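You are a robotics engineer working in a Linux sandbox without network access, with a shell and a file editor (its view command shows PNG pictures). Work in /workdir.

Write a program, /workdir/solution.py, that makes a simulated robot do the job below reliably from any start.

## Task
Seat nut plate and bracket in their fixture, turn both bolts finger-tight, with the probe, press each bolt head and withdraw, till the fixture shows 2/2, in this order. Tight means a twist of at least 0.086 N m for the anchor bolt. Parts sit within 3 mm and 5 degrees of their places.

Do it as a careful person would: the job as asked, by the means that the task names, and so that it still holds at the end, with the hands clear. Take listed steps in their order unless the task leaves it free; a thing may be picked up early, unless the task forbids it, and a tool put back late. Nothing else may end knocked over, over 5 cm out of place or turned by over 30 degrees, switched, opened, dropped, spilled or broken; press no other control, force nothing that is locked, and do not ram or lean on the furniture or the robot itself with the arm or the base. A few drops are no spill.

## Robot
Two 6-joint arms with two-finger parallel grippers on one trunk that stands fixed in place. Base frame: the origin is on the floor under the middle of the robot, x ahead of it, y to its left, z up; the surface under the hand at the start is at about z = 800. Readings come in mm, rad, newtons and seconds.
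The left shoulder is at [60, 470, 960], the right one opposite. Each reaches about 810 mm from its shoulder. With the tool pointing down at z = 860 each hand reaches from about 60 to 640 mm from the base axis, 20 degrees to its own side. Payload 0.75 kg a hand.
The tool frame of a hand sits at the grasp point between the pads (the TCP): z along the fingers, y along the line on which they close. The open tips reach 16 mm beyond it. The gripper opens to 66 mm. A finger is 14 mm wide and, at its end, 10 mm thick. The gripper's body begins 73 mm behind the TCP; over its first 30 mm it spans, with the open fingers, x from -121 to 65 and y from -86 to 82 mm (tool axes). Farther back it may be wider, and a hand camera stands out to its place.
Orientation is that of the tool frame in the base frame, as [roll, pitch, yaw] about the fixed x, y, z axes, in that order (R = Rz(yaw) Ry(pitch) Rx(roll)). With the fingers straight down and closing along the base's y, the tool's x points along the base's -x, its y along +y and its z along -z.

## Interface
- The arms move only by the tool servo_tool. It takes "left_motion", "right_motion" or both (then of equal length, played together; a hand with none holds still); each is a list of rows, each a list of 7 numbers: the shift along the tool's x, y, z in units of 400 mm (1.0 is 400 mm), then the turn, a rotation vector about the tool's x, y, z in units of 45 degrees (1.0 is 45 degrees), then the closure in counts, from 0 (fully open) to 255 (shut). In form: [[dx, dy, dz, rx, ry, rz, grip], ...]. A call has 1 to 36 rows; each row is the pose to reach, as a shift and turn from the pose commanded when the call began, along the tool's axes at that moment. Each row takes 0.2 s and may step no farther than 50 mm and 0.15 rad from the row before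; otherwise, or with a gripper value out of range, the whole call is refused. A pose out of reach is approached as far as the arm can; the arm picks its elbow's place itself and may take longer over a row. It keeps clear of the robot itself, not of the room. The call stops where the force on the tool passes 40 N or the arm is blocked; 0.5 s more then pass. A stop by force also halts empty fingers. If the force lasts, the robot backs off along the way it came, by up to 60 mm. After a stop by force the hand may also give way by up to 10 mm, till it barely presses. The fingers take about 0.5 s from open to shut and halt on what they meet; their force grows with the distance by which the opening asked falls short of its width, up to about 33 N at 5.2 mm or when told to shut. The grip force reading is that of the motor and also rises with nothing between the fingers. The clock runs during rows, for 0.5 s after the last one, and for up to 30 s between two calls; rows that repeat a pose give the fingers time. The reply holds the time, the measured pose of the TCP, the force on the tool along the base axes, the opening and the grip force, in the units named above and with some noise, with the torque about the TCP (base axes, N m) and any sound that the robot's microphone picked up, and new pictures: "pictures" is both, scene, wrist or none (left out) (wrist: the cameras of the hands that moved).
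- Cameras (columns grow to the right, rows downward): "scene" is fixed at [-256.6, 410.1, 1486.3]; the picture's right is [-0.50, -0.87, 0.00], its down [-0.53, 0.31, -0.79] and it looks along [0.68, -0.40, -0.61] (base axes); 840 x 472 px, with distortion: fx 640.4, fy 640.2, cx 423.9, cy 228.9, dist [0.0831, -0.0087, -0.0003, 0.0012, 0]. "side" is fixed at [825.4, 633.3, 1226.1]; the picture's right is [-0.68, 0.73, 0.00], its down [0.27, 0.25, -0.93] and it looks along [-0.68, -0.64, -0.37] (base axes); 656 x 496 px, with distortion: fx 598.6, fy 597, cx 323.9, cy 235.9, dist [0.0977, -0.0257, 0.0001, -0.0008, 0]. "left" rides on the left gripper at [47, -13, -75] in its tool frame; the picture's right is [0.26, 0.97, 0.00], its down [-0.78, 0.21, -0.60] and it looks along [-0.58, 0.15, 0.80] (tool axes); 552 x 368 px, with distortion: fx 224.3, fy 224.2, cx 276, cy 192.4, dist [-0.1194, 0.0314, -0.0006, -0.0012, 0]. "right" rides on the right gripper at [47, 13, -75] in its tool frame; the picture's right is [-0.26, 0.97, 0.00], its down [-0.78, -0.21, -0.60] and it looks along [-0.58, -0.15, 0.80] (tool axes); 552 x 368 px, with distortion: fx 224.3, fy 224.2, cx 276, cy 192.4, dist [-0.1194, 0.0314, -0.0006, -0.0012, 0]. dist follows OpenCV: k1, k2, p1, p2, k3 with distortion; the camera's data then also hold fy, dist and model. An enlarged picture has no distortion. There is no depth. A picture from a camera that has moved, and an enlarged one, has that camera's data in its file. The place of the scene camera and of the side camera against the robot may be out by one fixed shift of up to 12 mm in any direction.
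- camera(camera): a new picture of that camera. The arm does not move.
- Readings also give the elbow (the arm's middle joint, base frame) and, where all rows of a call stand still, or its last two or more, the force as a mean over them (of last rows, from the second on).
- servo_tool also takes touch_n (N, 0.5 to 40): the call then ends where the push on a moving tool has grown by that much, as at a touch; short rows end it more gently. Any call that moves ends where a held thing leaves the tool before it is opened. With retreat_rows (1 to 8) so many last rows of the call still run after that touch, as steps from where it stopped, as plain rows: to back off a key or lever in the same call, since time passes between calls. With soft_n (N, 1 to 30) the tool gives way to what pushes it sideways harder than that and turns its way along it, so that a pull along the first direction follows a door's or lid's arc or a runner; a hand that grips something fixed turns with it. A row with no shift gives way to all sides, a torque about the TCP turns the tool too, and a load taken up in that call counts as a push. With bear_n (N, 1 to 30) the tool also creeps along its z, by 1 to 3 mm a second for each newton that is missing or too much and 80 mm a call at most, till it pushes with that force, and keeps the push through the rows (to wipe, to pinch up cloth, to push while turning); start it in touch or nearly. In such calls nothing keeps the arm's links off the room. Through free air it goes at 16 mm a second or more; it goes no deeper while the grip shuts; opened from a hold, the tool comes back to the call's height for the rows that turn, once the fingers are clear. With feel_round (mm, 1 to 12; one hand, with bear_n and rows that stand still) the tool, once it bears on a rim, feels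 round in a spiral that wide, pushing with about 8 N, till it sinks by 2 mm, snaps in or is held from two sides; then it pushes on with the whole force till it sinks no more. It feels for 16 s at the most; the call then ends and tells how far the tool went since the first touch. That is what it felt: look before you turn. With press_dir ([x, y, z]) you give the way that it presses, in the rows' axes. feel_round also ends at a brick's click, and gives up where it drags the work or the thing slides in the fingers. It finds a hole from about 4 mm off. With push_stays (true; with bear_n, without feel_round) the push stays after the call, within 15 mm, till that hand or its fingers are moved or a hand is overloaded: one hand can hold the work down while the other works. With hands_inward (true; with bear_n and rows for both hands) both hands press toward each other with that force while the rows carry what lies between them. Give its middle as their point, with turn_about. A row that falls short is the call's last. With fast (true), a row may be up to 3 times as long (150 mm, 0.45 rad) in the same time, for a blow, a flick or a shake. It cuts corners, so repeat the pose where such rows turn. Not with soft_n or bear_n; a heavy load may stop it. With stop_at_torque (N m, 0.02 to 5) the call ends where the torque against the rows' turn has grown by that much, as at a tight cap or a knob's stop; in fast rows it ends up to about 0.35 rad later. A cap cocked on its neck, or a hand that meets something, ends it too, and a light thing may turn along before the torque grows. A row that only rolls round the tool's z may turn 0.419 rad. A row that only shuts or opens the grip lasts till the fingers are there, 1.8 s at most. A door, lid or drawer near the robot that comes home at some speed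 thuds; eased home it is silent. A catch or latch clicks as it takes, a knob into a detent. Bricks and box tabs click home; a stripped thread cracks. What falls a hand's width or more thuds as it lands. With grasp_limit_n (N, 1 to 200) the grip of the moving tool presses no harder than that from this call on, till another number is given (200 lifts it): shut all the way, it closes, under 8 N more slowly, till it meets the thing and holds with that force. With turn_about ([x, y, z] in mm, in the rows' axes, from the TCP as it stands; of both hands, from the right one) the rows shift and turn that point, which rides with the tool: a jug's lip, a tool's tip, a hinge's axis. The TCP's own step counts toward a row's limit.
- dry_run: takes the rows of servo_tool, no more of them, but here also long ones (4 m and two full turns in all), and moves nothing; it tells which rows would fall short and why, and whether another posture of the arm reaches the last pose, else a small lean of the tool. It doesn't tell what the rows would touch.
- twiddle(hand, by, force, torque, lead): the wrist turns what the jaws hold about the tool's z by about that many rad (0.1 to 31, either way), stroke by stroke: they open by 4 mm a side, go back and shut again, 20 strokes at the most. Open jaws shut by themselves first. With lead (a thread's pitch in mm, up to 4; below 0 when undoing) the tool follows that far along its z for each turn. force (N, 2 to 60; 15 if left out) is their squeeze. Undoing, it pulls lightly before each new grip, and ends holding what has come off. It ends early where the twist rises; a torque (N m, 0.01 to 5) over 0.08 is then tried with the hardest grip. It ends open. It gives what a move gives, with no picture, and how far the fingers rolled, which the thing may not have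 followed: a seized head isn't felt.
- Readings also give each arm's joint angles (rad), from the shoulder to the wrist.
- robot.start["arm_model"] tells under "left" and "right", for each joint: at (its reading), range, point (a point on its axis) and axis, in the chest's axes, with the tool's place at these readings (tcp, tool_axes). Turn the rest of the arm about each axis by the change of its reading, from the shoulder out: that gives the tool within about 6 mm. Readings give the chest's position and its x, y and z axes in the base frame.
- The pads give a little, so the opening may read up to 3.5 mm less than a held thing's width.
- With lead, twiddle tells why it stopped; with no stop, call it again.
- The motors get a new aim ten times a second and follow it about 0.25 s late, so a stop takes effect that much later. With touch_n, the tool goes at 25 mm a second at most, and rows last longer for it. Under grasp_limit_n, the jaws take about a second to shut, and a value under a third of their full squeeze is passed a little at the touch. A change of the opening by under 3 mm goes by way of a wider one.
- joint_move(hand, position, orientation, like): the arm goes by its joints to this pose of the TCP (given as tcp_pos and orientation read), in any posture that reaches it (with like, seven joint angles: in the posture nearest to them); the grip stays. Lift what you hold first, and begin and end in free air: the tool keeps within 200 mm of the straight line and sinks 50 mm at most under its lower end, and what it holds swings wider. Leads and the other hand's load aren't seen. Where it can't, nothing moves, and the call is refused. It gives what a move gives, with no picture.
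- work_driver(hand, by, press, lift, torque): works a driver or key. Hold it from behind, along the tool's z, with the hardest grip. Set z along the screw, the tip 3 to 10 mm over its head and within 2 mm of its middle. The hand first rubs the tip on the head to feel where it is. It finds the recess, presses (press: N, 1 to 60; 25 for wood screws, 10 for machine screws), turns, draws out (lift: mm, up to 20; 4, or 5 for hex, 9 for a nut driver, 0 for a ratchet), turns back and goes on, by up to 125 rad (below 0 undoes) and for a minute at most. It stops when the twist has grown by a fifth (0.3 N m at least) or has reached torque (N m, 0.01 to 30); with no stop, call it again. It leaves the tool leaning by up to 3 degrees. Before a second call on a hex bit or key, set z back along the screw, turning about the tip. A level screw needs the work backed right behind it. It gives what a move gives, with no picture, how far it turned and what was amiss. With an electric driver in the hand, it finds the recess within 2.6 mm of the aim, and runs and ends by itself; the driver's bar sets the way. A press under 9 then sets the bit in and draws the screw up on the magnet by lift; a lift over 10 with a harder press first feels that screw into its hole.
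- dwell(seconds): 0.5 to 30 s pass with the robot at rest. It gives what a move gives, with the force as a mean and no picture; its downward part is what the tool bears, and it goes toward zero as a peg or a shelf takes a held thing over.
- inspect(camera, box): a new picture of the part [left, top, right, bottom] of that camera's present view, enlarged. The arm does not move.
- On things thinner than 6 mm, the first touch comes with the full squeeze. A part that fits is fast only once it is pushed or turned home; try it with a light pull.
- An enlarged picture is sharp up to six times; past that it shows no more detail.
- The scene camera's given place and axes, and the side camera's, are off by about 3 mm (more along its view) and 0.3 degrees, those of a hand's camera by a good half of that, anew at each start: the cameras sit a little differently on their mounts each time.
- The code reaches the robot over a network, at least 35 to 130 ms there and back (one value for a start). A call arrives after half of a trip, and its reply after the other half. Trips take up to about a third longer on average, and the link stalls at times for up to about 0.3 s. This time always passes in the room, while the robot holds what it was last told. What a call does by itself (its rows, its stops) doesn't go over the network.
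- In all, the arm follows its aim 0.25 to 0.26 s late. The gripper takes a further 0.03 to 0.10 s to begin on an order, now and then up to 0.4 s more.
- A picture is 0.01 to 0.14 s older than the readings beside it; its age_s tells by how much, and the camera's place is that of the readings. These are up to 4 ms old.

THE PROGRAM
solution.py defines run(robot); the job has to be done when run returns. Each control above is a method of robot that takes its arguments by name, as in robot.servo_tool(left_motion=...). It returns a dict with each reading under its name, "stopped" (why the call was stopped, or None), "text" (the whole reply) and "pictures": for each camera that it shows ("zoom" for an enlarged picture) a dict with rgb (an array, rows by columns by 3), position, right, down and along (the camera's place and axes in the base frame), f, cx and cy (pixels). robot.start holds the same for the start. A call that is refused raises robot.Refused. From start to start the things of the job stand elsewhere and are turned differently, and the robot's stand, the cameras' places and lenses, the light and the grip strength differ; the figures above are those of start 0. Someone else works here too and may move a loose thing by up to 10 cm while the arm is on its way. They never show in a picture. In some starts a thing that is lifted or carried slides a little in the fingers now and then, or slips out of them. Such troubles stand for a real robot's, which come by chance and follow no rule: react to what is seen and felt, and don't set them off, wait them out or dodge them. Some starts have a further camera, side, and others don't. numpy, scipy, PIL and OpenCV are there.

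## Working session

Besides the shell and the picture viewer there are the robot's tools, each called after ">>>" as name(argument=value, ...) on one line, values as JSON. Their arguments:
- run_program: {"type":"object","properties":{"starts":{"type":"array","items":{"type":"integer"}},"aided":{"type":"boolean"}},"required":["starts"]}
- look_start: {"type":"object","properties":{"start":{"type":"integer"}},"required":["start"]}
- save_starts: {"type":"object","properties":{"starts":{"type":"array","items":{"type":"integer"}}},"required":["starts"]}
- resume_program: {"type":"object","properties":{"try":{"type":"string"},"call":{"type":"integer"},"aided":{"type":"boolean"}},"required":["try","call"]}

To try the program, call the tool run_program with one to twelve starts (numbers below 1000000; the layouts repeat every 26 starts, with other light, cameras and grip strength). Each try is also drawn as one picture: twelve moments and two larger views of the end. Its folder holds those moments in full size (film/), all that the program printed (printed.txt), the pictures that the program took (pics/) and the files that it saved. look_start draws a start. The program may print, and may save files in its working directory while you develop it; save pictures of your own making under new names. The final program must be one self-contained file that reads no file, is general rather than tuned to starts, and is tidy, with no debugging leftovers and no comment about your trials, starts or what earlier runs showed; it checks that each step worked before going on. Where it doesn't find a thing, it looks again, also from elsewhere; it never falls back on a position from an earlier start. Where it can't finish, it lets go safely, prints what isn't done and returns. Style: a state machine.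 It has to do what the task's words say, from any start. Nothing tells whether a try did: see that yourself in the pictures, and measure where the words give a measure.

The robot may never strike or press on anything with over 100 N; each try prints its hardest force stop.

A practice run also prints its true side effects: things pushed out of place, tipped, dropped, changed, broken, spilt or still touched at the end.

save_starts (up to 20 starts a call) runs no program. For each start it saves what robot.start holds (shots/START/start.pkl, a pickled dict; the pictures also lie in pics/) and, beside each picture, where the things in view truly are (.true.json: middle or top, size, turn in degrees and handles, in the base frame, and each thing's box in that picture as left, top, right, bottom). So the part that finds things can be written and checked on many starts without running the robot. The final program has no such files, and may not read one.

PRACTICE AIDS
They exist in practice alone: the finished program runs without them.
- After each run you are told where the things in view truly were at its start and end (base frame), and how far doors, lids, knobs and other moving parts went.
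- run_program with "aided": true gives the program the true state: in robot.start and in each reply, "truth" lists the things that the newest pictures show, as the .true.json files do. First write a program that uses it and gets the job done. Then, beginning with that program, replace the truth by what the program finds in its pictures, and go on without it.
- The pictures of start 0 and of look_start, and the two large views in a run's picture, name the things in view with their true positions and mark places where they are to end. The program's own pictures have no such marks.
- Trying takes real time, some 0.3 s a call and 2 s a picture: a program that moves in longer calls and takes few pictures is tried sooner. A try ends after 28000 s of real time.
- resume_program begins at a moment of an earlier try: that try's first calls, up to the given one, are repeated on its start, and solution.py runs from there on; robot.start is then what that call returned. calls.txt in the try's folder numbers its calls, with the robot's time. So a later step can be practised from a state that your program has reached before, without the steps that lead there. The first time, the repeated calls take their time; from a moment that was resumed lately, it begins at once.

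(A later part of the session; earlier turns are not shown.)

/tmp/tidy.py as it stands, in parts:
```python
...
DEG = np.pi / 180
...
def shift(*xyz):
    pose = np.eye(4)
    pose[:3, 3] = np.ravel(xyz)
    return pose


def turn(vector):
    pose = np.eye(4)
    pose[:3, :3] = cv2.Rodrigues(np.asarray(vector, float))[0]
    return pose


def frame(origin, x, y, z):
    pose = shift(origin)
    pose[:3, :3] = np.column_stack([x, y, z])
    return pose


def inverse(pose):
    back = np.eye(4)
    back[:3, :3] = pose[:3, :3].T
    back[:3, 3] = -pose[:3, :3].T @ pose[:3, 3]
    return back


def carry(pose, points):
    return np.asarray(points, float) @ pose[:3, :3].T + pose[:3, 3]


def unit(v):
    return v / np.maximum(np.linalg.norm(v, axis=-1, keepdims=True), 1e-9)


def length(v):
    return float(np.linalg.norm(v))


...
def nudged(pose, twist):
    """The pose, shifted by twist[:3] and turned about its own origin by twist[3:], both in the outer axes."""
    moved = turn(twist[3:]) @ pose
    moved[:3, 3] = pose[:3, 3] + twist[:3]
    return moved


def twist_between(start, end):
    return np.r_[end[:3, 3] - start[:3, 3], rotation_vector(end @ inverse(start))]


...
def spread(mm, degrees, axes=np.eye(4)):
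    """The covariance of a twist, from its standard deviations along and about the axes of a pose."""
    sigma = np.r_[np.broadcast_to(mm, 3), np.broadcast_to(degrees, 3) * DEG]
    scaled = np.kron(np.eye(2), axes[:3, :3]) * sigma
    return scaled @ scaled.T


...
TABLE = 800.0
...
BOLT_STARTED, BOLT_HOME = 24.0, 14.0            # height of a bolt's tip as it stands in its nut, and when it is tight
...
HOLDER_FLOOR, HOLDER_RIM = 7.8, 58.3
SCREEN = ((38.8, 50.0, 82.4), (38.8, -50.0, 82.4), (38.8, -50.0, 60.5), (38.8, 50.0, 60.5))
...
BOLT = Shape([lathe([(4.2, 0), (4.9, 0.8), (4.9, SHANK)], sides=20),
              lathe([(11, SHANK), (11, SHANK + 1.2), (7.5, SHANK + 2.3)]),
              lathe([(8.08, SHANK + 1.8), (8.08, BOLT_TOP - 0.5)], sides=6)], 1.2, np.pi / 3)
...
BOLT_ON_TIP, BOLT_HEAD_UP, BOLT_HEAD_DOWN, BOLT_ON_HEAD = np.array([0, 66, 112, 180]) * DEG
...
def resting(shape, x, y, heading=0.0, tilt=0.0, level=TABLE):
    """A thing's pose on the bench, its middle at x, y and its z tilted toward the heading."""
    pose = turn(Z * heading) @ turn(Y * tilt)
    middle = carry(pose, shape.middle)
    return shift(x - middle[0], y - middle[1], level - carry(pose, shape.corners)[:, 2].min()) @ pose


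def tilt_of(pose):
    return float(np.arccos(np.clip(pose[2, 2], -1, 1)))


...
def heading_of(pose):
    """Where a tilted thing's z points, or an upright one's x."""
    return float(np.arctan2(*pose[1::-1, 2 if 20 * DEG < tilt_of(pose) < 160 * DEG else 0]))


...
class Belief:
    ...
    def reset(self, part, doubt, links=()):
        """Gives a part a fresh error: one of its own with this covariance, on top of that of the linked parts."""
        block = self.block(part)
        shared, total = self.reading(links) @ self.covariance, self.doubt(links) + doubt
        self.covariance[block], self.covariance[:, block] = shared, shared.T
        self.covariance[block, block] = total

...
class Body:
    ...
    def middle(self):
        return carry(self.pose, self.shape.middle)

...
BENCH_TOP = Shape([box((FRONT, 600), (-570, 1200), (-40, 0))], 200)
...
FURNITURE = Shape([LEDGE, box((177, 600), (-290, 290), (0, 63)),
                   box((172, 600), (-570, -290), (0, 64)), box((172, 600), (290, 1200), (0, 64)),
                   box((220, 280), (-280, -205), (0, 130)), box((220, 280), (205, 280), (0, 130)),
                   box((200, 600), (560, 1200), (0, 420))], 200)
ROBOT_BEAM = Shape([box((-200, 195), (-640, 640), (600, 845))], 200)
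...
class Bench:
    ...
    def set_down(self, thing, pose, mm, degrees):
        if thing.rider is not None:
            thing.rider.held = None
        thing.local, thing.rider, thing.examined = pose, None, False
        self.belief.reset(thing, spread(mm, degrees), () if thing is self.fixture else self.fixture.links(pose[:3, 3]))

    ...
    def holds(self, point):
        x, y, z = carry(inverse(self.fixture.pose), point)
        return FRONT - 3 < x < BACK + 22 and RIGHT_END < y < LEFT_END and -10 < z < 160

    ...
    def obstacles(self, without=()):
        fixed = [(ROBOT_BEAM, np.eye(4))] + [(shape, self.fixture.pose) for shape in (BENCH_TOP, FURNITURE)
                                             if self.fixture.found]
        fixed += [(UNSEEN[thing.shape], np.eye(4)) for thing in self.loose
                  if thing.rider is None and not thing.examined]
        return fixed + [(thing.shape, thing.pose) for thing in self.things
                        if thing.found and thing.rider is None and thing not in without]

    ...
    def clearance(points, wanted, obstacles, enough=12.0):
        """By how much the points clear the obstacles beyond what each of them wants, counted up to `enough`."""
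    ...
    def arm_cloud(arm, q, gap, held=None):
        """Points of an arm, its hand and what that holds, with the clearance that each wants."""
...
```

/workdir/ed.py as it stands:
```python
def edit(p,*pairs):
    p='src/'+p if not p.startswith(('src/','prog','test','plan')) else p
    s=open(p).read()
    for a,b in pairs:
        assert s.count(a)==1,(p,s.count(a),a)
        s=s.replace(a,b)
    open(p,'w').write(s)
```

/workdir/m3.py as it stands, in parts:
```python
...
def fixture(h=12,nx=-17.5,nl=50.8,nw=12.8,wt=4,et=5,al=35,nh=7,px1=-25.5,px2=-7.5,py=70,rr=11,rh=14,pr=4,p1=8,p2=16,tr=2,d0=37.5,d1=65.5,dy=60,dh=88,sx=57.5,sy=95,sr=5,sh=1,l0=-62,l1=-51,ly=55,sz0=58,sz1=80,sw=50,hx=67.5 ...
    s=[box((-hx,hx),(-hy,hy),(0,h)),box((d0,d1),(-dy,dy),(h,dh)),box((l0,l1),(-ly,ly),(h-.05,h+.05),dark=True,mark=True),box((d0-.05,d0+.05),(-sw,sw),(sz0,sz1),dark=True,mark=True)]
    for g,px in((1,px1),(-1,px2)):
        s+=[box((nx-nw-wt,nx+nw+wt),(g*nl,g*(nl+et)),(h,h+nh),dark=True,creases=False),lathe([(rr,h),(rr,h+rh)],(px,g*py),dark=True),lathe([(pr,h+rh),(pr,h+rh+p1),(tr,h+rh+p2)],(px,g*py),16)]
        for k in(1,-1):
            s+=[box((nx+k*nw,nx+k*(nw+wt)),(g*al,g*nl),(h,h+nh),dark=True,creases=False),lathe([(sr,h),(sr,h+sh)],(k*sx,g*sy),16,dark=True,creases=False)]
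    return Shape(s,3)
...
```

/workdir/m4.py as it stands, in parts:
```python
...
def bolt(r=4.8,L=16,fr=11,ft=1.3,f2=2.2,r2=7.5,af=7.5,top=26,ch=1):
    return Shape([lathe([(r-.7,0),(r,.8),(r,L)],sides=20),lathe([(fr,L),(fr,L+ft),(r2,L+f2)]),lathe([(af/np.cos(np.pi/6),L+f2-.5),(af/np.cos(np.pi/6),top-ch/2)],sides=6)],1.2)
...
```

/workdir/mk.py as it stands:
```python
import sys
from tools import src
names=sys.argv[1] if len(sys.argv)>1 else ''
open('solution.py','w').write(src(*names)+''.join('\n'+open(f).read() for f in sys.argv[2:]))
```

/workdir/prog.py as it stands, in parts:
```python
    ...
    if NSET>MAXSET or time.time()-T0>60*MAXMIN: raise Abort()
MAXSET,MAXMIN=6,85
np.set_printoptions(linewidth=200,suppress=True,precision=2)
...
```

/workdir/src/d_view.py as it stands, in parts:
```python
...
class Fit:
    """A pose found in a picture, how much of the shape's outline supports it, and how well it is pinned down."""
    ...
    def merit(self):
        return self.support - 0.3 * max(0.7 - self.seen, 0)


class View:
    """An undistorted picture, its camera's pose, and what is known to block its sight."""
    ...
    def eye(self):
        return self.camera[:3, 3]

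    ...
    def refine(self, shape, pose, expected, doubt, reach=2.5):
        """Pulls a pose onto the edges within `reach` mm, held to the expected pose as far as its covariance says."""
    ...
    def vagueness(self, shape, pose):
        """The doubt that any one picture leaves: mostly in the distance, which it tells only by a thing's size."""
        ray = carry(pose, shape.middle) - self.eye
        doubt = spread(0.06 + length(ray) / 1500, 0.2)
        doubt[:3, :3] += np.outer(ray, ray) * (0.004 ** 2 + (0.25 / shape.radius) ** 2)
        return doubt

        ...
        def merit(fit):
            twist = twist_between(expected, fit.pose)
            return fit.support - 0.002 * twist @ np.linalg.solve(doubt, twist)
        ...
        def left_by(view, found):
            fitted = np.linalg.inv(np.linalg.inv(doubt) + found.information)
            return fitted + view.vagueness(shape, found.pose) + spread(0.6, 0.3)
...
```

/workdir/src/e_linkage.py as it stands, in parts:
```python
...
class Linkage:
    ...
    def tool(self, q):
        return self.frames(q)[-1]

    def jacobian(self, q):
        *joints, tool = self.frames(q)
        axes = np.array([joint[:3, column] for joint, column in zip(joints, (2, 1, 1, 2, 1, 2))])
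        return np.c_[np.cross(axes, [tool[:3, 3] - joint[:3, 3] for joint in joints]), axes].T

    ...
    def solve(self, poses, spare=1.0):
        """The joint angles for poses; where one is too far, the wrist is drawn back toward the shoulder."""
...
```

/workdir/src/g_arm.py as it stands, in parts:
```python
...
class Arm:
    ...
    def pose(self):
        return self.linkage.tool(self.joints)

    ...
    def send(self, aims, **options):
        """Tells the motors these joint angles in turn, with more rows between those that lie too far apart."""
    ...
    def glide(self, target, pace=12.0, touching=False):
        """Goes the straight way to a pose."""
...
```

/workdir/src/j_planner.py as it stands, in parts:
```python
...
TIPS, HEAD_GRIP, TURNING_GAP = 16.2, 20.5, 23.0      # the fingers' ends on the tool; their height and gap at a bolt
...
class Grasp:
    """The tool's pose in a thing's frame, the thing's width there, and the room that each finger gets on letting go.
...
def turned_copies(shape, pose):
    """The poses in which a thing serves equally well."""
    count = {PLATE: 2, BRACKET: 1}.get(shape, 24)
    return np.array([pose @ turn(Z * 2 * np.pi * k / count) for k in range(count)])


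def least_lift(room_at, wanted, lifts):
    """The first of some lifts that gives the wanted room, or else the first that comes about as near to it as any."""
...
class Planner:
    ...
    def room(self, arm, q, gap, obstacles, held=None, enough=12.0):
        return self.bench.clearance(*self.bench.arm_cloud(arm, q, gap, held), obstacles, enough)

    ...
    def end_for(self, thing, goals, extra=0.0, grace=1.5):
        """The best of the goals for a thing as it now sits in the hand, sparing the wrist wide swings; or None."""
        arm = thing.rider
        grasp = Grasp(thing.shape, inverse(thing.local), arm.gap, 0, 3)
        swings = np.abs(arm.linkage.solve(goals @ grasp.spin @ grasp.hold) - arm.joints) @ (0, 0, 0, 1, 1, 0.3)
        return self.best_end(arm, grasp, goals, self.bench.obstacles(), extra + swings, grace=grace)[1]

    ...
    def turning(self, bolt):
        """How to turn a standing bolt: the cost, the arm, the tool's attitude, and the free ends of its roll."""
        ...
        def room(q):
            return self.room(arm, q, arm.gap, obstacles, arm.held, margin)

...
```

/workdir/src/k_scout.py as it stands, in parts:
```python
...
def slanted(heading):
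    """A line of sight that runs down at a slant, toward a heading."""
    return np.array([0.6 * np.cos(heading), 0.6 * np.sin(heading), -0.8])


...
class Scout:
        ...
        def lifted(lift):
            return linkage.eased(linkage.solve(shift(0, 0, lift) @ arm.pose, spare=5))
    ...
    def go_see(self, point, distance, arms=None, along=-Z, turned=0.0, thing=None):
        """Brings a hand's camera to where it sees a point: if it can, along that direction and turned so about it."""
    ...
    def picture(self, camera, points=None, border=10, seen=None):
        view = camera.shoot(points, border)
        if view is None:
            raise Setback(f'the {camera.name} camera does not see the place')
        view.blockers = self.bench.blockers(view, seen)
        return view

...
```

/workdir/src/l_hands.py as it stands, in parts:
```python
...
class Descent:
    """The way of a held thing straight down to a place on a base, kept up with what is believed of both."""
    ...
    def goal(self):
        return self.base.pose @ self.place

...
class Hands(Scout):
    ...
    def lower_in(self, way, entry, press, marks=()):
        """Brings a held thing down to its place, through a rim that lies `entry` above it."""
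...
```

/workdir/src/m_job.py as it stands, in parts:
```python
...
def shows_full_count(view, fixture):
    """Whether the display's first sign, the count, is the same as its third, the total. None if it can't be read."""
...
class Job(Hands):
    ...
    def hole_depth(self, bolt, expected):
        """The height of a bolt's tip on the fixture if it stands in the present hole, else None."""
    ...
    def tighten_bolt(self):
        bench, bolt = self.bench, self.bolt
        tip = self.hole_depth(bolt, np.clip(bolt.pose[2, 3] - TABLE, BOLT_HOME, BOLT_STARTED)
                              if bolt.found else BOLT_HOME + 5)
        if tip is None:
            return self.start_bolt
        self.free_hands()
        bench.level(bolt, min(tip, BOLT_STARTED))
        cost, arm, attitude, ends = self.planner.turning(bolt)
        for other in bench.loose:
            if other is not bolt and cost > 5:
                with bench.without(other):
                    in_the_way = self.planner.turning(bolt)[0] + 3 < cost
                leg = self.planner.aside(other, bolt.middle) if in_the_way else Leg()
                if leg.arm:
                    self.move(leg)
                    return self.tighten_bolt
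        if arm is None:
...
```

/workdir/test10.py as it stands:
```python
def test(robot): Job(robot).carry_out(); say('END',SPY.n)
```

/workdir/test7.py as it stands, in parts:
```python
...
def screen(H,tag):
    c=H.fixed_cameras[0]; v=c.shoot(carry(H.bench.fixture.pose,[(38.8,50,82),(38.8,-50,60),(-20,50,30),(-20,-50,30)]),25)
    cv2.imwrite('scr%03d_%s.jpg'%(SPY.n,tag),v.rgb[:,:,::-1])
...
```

```bash
cd /workdir; cat > rx.py <<'E'
import re
def redo(p,*pairs):
    """Replaces a statement, given with its line breaks as single spaces, by lines at the same indentation."""
    p='src/'+p; s=open(p).read()
    for a,b in pairs:
        pat=r'^( *)'+r'\s+'.join(map(re.escape,a.split()))+r'$'
        m=list(re.finditer(pat,s,re.M)); assert len(m)==1,(p,len(m),a)
        m=m[0]; s=s[:m.start()]+'\n'.join(m.group(1)+l for l in b.split('\n'))+s[m.end():]
    open(p,'w').write(s)
E
cat > e49.py <<'E'
from rx import redo
redo('d_view.py',
("top = View(dict(rgb=np.zeros((depth, width, 3), np.uint8), f=scale * height, cx=-low[0] * scale, cy=high[1] * scale), frame(self.eye, X, -Y, -Z))",
 "lens = dict(f=scale * height, cx=-low[0] * scale, cy=high[1] * scale)\ntop = View(dict(lens, rgb=np.zeros((depth, width, 3), np.uint8)), frame(self.eye, X, -Y, -Z))"),
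("strength = strength ** 2 / (strength ** 2 + 20) * (1 if self.mask is None else self.mask[::shrink, ::shrink])",
 "searched = 1 if self.mask is None else self.mask[::shrink, ::shrink]\nstrength = strength ** 2 / (strength ** 2 + 20) * searched"),
("return self.refine(shape, best.pose, expected, doubt, 1.2) if merit(best) > 0.8 * best.support else Fit(expected)",
 "likely = merit(best) > 0.8 * best.support\nreturn self.refine(shape, best.pose, expected, doubt, 1.2) if likely else Fit(expected)"),
("back = self.refine(shape, there.pose, there.pose, left_by(other, there) + self.vagueness(shape, there.pose), 1.5)",
 "doubt_here = left_by(other, there) + self.vagueness(shape, there.pose)\nback = self.refine(shape, there.pose, there.pose, doubt_here, 1.5)"),
("return Fit(nudged(there.pose, share @ twist_between(there.pose, back.pose)), support, (there.seen + back.seen) / 2)",
 "between = nudged(there.pose, share @ twist_between(there.pose, back.pose))\nreturn Fit(between, support, (there.seen + back.seen) / 2)"))
redo('e_linkage.py',
("lift = np.arctan2(np.hypot(x, y), z) - np.arctan2(self.FORE * np.sin(bend), self.UPPER + self.FORE * np.cos(bend))",
 "above_line = np.arctan2(self.FORE * np.sin(bend), self.UPPER + self.FORE * np.cos(bend))\nlift = np.arctan2(np.hypot(x, y), z) - above_line"))
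redo('g_arm.py',
("effect, miss = self.linkage.jacobian(rough) * weights[:, None], twist_between(self.linkage.tool(rough), pose) * weights",
 "effect = self.linkage.jacobian(rough) * weights[:, None]\nmiss = twist_between(self.linkage.tool(rough), pose) * weights"),
("edge = self.edges[ahead, joints] + np.clip(lack, -0.02, 0.02) * np.interp(np.abs(lack), (0.003, 0.012), (0.35, 0.8))",
 "gain = np.interp(np.abs(lack), (0.003, 0.012), (0.35, 0.8))\nedge = self.edges[ahead, joints] + np.clip(lack, -0.02, 0.02) * gain"),
("self.send(list(np.linspace(self.aim, aim, int(abs(aim[5] - self.aim[5]) / step) + 2)[1:]) + [aim] * 2, **options)",
 "rows = np.linspace(self.aim, aim, int(abs(aim[5] - self.aim[5]) / step) + 2)[1:]\nself.send([*rows, aim, aim], **options)"))
redo('h_eyes.py',
("self.matrix = np.array([[picture['f'], 0, picture['cx']], [0, picture.get('fy', picture['f']), picture['cy']], [0, 0, 1]])",
 "fx, fy = picture['f'], picture.get('fy', picture['f'])\nself.matrix = np.array([[fx, 0, picture['cx']], [0, fy, picture['cy']], [0, 0, 1]])"),
("pixels = cv2.projectPoints(np.c_[flat, np.ones(len(flat))], np.zeros(3), np.zeros(3), self.matrix, self.distortion)[0][:, 0]",
 "rays = np.c_[flat, np.ones(len(flat))]\npixels = cv2.projectPoints(rays, np.zeros(3), np.zeros(3), self.matrix, self.distortion)[0][:, 0]"))
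redo('i_bench.py',
("for z, half, thick in ((16.2, 7.5, 9.7), (12, 7.5, 9.7), (8, 7.5, 9.7), (3, 7.5, 9.7), (-3, 7.5, 9.7), (-8, 7.5, 9.7), (-13, 8.5, 23.5), (-20, 18.5, 23.5), (-28, 18.5, 23.5), (-35, 18.5, 23.5), (-42, 27, 25.5), (-56, 27, 25.5), (-70, 27, 25.5)):",
 "sections = [(z, 7.5, 9.7) for z in (16.2, 12, 8, 3, -3, -8)] + [(-13, 8.5, 23.5)]\nsections += [(z, 18.5, 23.5) for z in (-20, -28, -35)] + [(z, 27, 25.5) for z in (-42, -56, -70)]\nfor z, half, thick in sections:"),
("rows += [(x, side * y, z, np.interp(z, (-60, -30, 0), (4, 1.6, 1.6)), side) for x, y, _ in outline for side in (1, -1)]",
 "wanted = np.interp(z, (-60, -30, 0), (4, 1.6, 1.6))\nrows += [(x, side * y, z, wanted, side) for x, y, _ in outline for side in (1, -1)]"),
("if np.linalg.norm(misses * (1, 1, 0.65), axis=1).max() < 3 + shape.radius / 40 and abs(tilt - tilt_of(pose)) < 10 * DEG:",
 "miss = np.linalg.norm(misses * (1, 1, 0.65), axis=1).max()\nif miss < 3 + shape.radius / 40 and abs(tilt - tilt_of(pose)) < 10 * DEG:"),
("self.set_down(thing, resting(thing.shape, *thing.middle[:2], heading, 0, TABLE + height), (0.8, 0.8, 0.5), (0.2, 0.2, 40 / thing.shape.radius))",
 "upright = resting(thing.shape, *thing.middle[:2], heading, 0, TABLE + height)\nself.set_down(thing, upright, (0.8, 0.8, 0.5), (0.2, 0.2, 40 / thing.shape.radius))"),
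("self.belief.reset(thing, spread((1.0, 0.8, 1.0), (1, 1, 5)) if thing.shape is BOLT else spread((1.5, 0.8, 1.5), (3, 4, 3)))",
 "doubt = spread((1.0, 0.8, 1.0), (1, 1, 5)) if thing.shape is BOLT else spread((1.5, 0.8, 1.5), (3, 4, 3))\nself.belief.reset(thing, doubt)"),
("poses = [pads @ turn(Y * swing) @ inverse(pads) @ believed @ slip for swing in np.linspace(-widest, widest, 15) for slip in slips]",
 "poses = [pads @ turn(Y * swing) @ inverse(pads) @ believed @ slip\n         for swing in np.linspace(-widest, widest, 15) for slip in slips]"),
("fixed = [(ROBOT_BEAM, np.eye(4))] + [(shape, self.fixture.pose) for shape in (BENCH_TOP, FURNITURE) if self.fixture.found]",
 "fixed = [(ROBOT_BEAM, np.eye(4))]\nfixed += [(shape, self.fixture.pose) for shape in (BENCH_TOP, FURNITURE) if self.fixture.found]"),
("close = close[np.maximum(solid.low - local[close], local[close] - solid.high).max(axis=1) < wanted[close] + least]",
 "from_box = np.maximum(solid.low - local[close], local[close] - solid.high).max(axis=1)\nclose = close[from_box < wanted[close] + least]"))
redo('j_planner.py',
("found.append(Grasp(shape, back @ frame(carry(pose, point), *axes) @ shift(off_flange, 0, depth - TIPS), *rest))",
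 "tool = frame(carry(pose, point), *axes) @ shift(off_flange, 0, depth - TIPS)\nfound.append(Grasp(shape, back @ tool, *rest))"),
("alike = (np.linalg.norm(places[:, :3, 3] - leg.goal[:3, 3], axis=1) < 45) & (places[:, :3, 2] @ leg.goal[:3, 2] > 0.8)",
 "near = np.linalg.norm(places[:, :3, 3] - leg.goal[:3, 3], axis=1) < 45\nalike = near & (places[:, :3, 2] @ leg.goal[:3, 2] > 0.8)"),
("tilt = tilt_of(thing.pose)","tilt = tilt_of(thing.pose)\nsteepest = max(tilt + 10 * DEG, BOLT_HEAD_UP * (tilt > 20 * DEG))"),
("if best.cost > self.EXTRA_LEG + 3 and tilt - 90 * DEG < stance <= max(tilt + 10 * DEG, BOLT_HEAD_UP * (tilt > 20 * DEG)):",
 "if best.cost > self.EXTRA_LEG + 3 and tilt - 90 * DEG < stance <= steepest:"),
("for spot, distance, unit_length in [(spot, apart, 50) for spot in others] + [(spot, max(apart, 150), 20) for spot in needed]:",
 "shunned = [(spot, apart, 50) for spot in others] + [(spot, max(apart, 150), 20) for spot in needed]\nfor spot, distance, unit_length in shunned:"),
("costs = costs + (np.maximum(distance - np.linalg.norm(places[:, :2, 3] - spot[:2], axis=1), 0) / unit_length) ** 2",
 "lack = np.maximum(distance - np.linalg.norm(places[:, :2, 3] - spot[:2], axis=1), 0)\ncosts = costs + (lack / unit_length) ** 2"),
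("apart = np.min([np.linalg.norm(np.r_[[thing.pose], places][:, :2, 3] - spot[:2], axis=1) for spot in needed], axis=0)",
 "now_and_then = np.r_[[thing.pose], places][:, :2, 3]\napart = np.min([np.linalg.norm(now_and_then - spot[:2], axis=1) for spot in needed], axis=0)"),
("if other is not thing and min(length((other.middle - spot)[:2]) for spot in spots) < 100 + other.shape.radius:",
 "nearest = min(length((other.middle - spot)[:2]) for spot in spots)\nif other is not thing and nearest < 100 + other.shape.radius:"),
("if all(self.room(arm, arm.linkage.solve(shift(0, 0, 3) @ tool), 0, obstacles, enough=1) > 0.5 for tool in tools):",
 "postures = [arm.linkage.solve(shift(0, 0, 3) @ tool) for tool in tools]\nif all(self.room(arm, q, 0, obstacles, enough=1) > 0.5 for q in postures):"),
("runs = [rolls[list(run)] for is_free, run in itertools.groupby(range(len(rolls)), free.__getitem__) if is_free]",
 "groups = itertools.groupby(range(len(rolls)), free.__getitem__)\nruns = [rolls[list(run)] for is_free, run in groups if is_free]"),
("inward = unit((linkage.shoulder - spot) * [1, 1, 0]) * pull * min(1, 4 * shares[index], 4 - 4 * shares[index])",
 "midway = min(1, 4 * shares[index], 4 - 4 * shares[index])\ninward = unit((linkage.shoulder - spot) * [1, 1, 0]) * pull * midway"),
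("wanted = np.minimum(margin, np.minimum(at_ends[0] + 0.3 * way * shares, at_ends[1] + 0.3 * way * (1 - shares))) - 1",
 "from_ends = np.minimum(at_ends[0] + 0.3 * way * shares, at_ends[1] + 0.3 * way * (1 - shares))\nwanted = np.minimum(margin, from_ends) - 1"))
redo('k_scout.py',
("return np.array([resting(shape, 0, 0, heading * DEG, tilt * DEG, 0) for tilt, headings in tilts for heading in headings])",
 "return np.array([resting(shape, 0, 0, heading * DEG, tilt * DEG, 0)\n                 for tilt, headings in tilts for heading in headings])"),
("height = least_lift(lambda lift: self.planner.room(arm, lifted(lift), arm.gap, obstacles, arm.held), 6, np.arange(height, 240, 6))",
 "lifts = np.arange(height, 240, 6)\nheight = least_lift(lambda lift: self.planner.room(arm, lifted(lift), arm.gap, obstacles, arm.held), 6, lifts)"),
("if self.bench.clearance(*self.bench.arm_cloud(arm, arm.linkage.solve(pose), arm.gap, arm.held), obstacles) >= 12:",
 "if self.planner.room(arm, arm.linkage.solve(pose), arm.gap, obstacles, arm.held) >= 12:"),
("arm = self.go_see(middle, 130 + 3 * half[1], along=along, turned=np.sign(middle[1]) * np.pi / 2 * (half[0] > half[1]))",
 "turned = np.sign(middle[1]) * np.pi / 2 * (half[0] > half[1])\narm = self.go_see(middle, 130 + 3 * half[1], along=along, turned=turned)"),
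("rough = sorted((fit for fit in rough if self.bench.holds(carry(fit.pose, shape.middle))), key=lambda fit: -fit.merit)[:6]",
 "rough = self.best_on_bench(shape, rough)[:6]"),
("return view, sorted((fit for fit in fits if self.bench.holds(carry(fit.pose, shape.middle))), key=lambda fit: -fit.merit)[:4]",
 "return view, self.best_on_bench(shape, fits)[:4]"),
("def scan(self, thing, view, tiles):",
 "def best_on_bench(self, shape, fits):\n    on_bench = [fit for fit in fits if self.bench.holds(carry(fit.pose, shape.middle))]\n    return sorted(on_bench, key=lambda fit: -fit.merit)\n\ndef scan(self, thing, view, tiles):"),
("for half, along in ((70, -Z), (140, -Z), (110, slanted(1.2)), (110, slanted(-1.2))) if thing.last_seen is not None else ():",
 "patches = (70, -Z), (140, -Z), (110, slanted(1.2)), (110, slanted(-1.2))\nfor half, along in patches if thing.last_seen is not None else ():"),
("if tried < 2 and fit.merit > 0.36 and not (tried and any(length((middle - spot)[:2]) < 20 for spot in refuted)):",
 "stale = tried and any(length((middle - spot)[:2]) < 20 for spot in refuted)\nif tried < 2 and fit.merit > 0.36 and not stale:"),
("if unit(view.eye - thing.middle) @ unit(other.eye - thing.middle) < np.cos((17 if len(looks) < 4 else 9) * DEG):",
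 "least_angle = (17 if len(looks) < 4 else 9) * DEG\nif unit(view.eye - thing.middle) @ unit(other.eye - thing.middle) < np.cos(least_angle):"))
redo('l_hands.py',
("goal = None if wanted is None else self.planner.end_for(thing, turned_copies(thing.shape, wanted), grace=grace)",
 "goal = None\nif wanted is not None:\n    goal = self.planner.end_for(thing, turned_copies(thing.shape, wanted), grace=grace)"),
("cloud, obstacles = carry(thing.pose, thing.shape.cloud), [pair for pair in bench.obstacles([thing]) if pair[0] is not BENCH_TOP]",
 "cloud = carry(thing.pose, thing.shape.cloud)\nobstacles = [pair for pair in bench.obstacles([thing]) if pair[0] is not BENCH_TOP]"),
("for pull in (carry(turn(Z * heading), (32 + thing.shape.radius / 5) * X) for heading in np.arange(12) * 30 * DEG):",
 "for heading in np.arange(12) * 30 * DEG:\n    pull = carry(turn(Z * heading), (32 + thing.shape.radius / 5) * X)"),
("if on_bench and min(room(cloud + share * pull + Z) for share in (0.2, 0.4, 0.6)) > min(room(cloud + Z), 0) - 1:",
 "on_the_way = min(room(cloud + share * pull + Z) for share in (0.2, 0.4, 0.6))\nif on_bench and on_the_way > min(room(cloud + Z), 0) - 1:"),
("arm.glide(shift(0, 0, 20) @ arm.pose if arm.held else arm.pose @ shift(0, 0, -25), pace=5, touching=True)",
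 "clear = shift(0, 0, 20) @ arm.pose if arm.held else arm.pose @ shift(0, 0, -25)\narm.glide(clear, pace=5, touching=True)"))
redo('m_job.py',
("self.bolt = max([bolt for bolt in bench.bolts if bolt in bench.loose], key=lambda bolt: bolt.middle[1] * side)",
 "unused = [bolt for bolt in bench.bolts if bolt in bench.loose]\nself.bolt = max(unused, key=lambda bolt: bolt.middle[1] * side)"),
("tip = self.hole_depth(bolt, np.clip(bolt.pose[2, 3] - TABLE, BOLT_HOME, BOLT_STARTED) if bolt.found else BOLT_HOME + 5)",
 "expected = np.clip(bolt.pose[2, 3] - TABLE, BOLT_HOME, BOLT_STARTED) if bolt.found else BOLT_HOME + 5\ntip = self.hole_depth(bolt, expected)"),
("self.lower_in(Descent(probe, holder, shift(0, 0, HOLDER_FLOOR - HOLDER_RIM - 2) @ way.place), HOLDER_RIM - HOLDER_FLOOR, 2, [holder])",
 "floor = shift(0, 0, HOLDER_FLOOR - HOLDER_RIM - 2) @ way.place\nself.lower_in(Descent(probe, holder, floor), HOLDER_RIM - HOLDER_FLOOR, 2, [holder])"),
("arm = self.go_see(screen.mean(axis=0), 240, along=unit(slanted(heading + heading_of(fixture.pose)) + 0.3 * Z), thing=fixture)",
 "along = unit(slanted(heading + heading_of(fixture.pose)) + 0.3 * Z)\narm = self.go_see(screen.mean(axis=0), 240, along=along, thing=fixture)"),
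("full = shows_full_count(self.picture(self.cameras[arm], carry(fixture.pose, SCREEN), 10, fixture), fixture.pose)",
 "view = self.picture(self.cameras[arm], carry(fixture.pose, SCREEN), 10, fixture)\nfull = shows_full_count(view, fixture.pose)"))
E
python e49.py && sed -i 's/[ ]*$//' src/*.py && python final.py /tmp/tidy.py; python -c "import pyflakes" 2>&1 | tail -1; python t8.py | cut -c1-40; python pt5.py runs/044_start137/leg{068,110,172}.pkl; python - <<'E'
import glob,numpy as np
def load(d):
    g={'say':lambda *a,**k:None}; exec(''.join(open(f).read() for f in sorted(glob.glob(d+'/*.py'))),g); return g
a,b=load('src_045'),load('src'); print(np.allclose(a['HAND'],b['HAND']))
E
```

```text
2438 lines; over 120: 0 over 130: 0 max 120
ModuleNotFoundError: No module named 'pyflakes'
[ 162.5 -143.4   20.4] 111.4395993641144
[ 521.8 -207.2  822.3]
0 [(np.float64(-4.5), 28.5, 3.1, 'right'
[ 516.8 -207.2  822.3]
-5 [(np.float64(0.5), 28.5, 3.1, 'right'
[ 511.8 -207.2  820.4]
-10 [(np.float64(0.9), 28.5, 1.0, 'right
runs/044_start137/leg068.pkl nut plate left 3.9 False spare 218.0 33.0 29.0 1s
runs/044_start137/leg110.pkl bracket left 9.8 False spare 165.0 46.0 41.0 27s
runs/044_start137/leg172.pkl second bolt right 4.0 False spare 161.0 77.0 72.0 3s
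True
```

```bash
cd /workdir; for s in 131 132 134 139 140; do grep -E "STATE (withdraw)|SETBACK" runs/044_start$s/log.txt | tr '\n' ';' | cut -c1-400; echo; done; cat > undef.py <<'E'
import symtable,builtins,sys
text=open(sys.argv[1]).read(); top=symtable.symtable(text,'x','exec')
known={s.get_name() for s in top.get_symbols() if s.is_assigned() or s.is_imported() or s.is_namespace()}|set(dir(builtins))
def walk(t):
    for s in t.get_symbols():
        if s.is_global() and s.is_referenced() and s.get_name() not in known: print('UNDEF',t.get_name(),s.get_name())
        if t.get_type()=='function' and s.is_local() and s.is_assigned() and not s.is_referenced() and not s.get_name().startswith('_') and not any(s.get_name() in [x.get_name() for x in c.get_symbols()] for c in t.get_children()): print('unused',t.get_name(),s.get_name())
    for c in t.get_children(): walk(c)
walk(top)
E
python undef.py /tmp/tidy.py; rm -rf src_045; cp -r src src_045; python mk.py abcdefghijklm prog.py test10.py; python undef.py solution.py | grep UNDEF
```

```text
STATE withdraw 538 42 min;

STATE withdraw 533 41 min;

SETBACK the second bolt is not where it was;SETBACK the first bolt is not where it was;SETBACK the probe does not go down;STATE withdraw 709 53 min;

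STATE withdraw 527 42 min;

STATE withdraw 508 44 min;

unused lathe angles
unused rounded arc
unused bracket_shape outline
unused finger_shape levels
unused finger_shape side
unused slopes smooth
unused jacobian tool
unused send back
unused paced marks
unused hand_cloud wanted
unused note_swing pads
unused note_swing slips
unused onward_costs obstacles
unused out_of_the_way apart
unused aside now_and_then
unused turning obstacles
unused turning q
unused orange_spots middles
unused look view
unused find_fixture turns
unused find_fixture top
unused find_fixture place
unused surveys x
unused surveys y
unused miss_from corners
unused tighten_again cost
```

```bash
cd /workdir; python - <<'E'
from ed import edit
edit('m_job.py',("""            cost, arm, attitude, ends = self.planner.turning(bolt)
            if arm is not None:""","""            _, arm, attitude, ends = self.planner.turning(bolt)
            if arm is not None:"""))
E
sed -i 's/MAXSET,MAXMIN=6,85/MAXSET,MAXMIN=7,70/' prog.py; python mk.py abcdefghijklm prog.py test10.py
```

```text
(no output)
```

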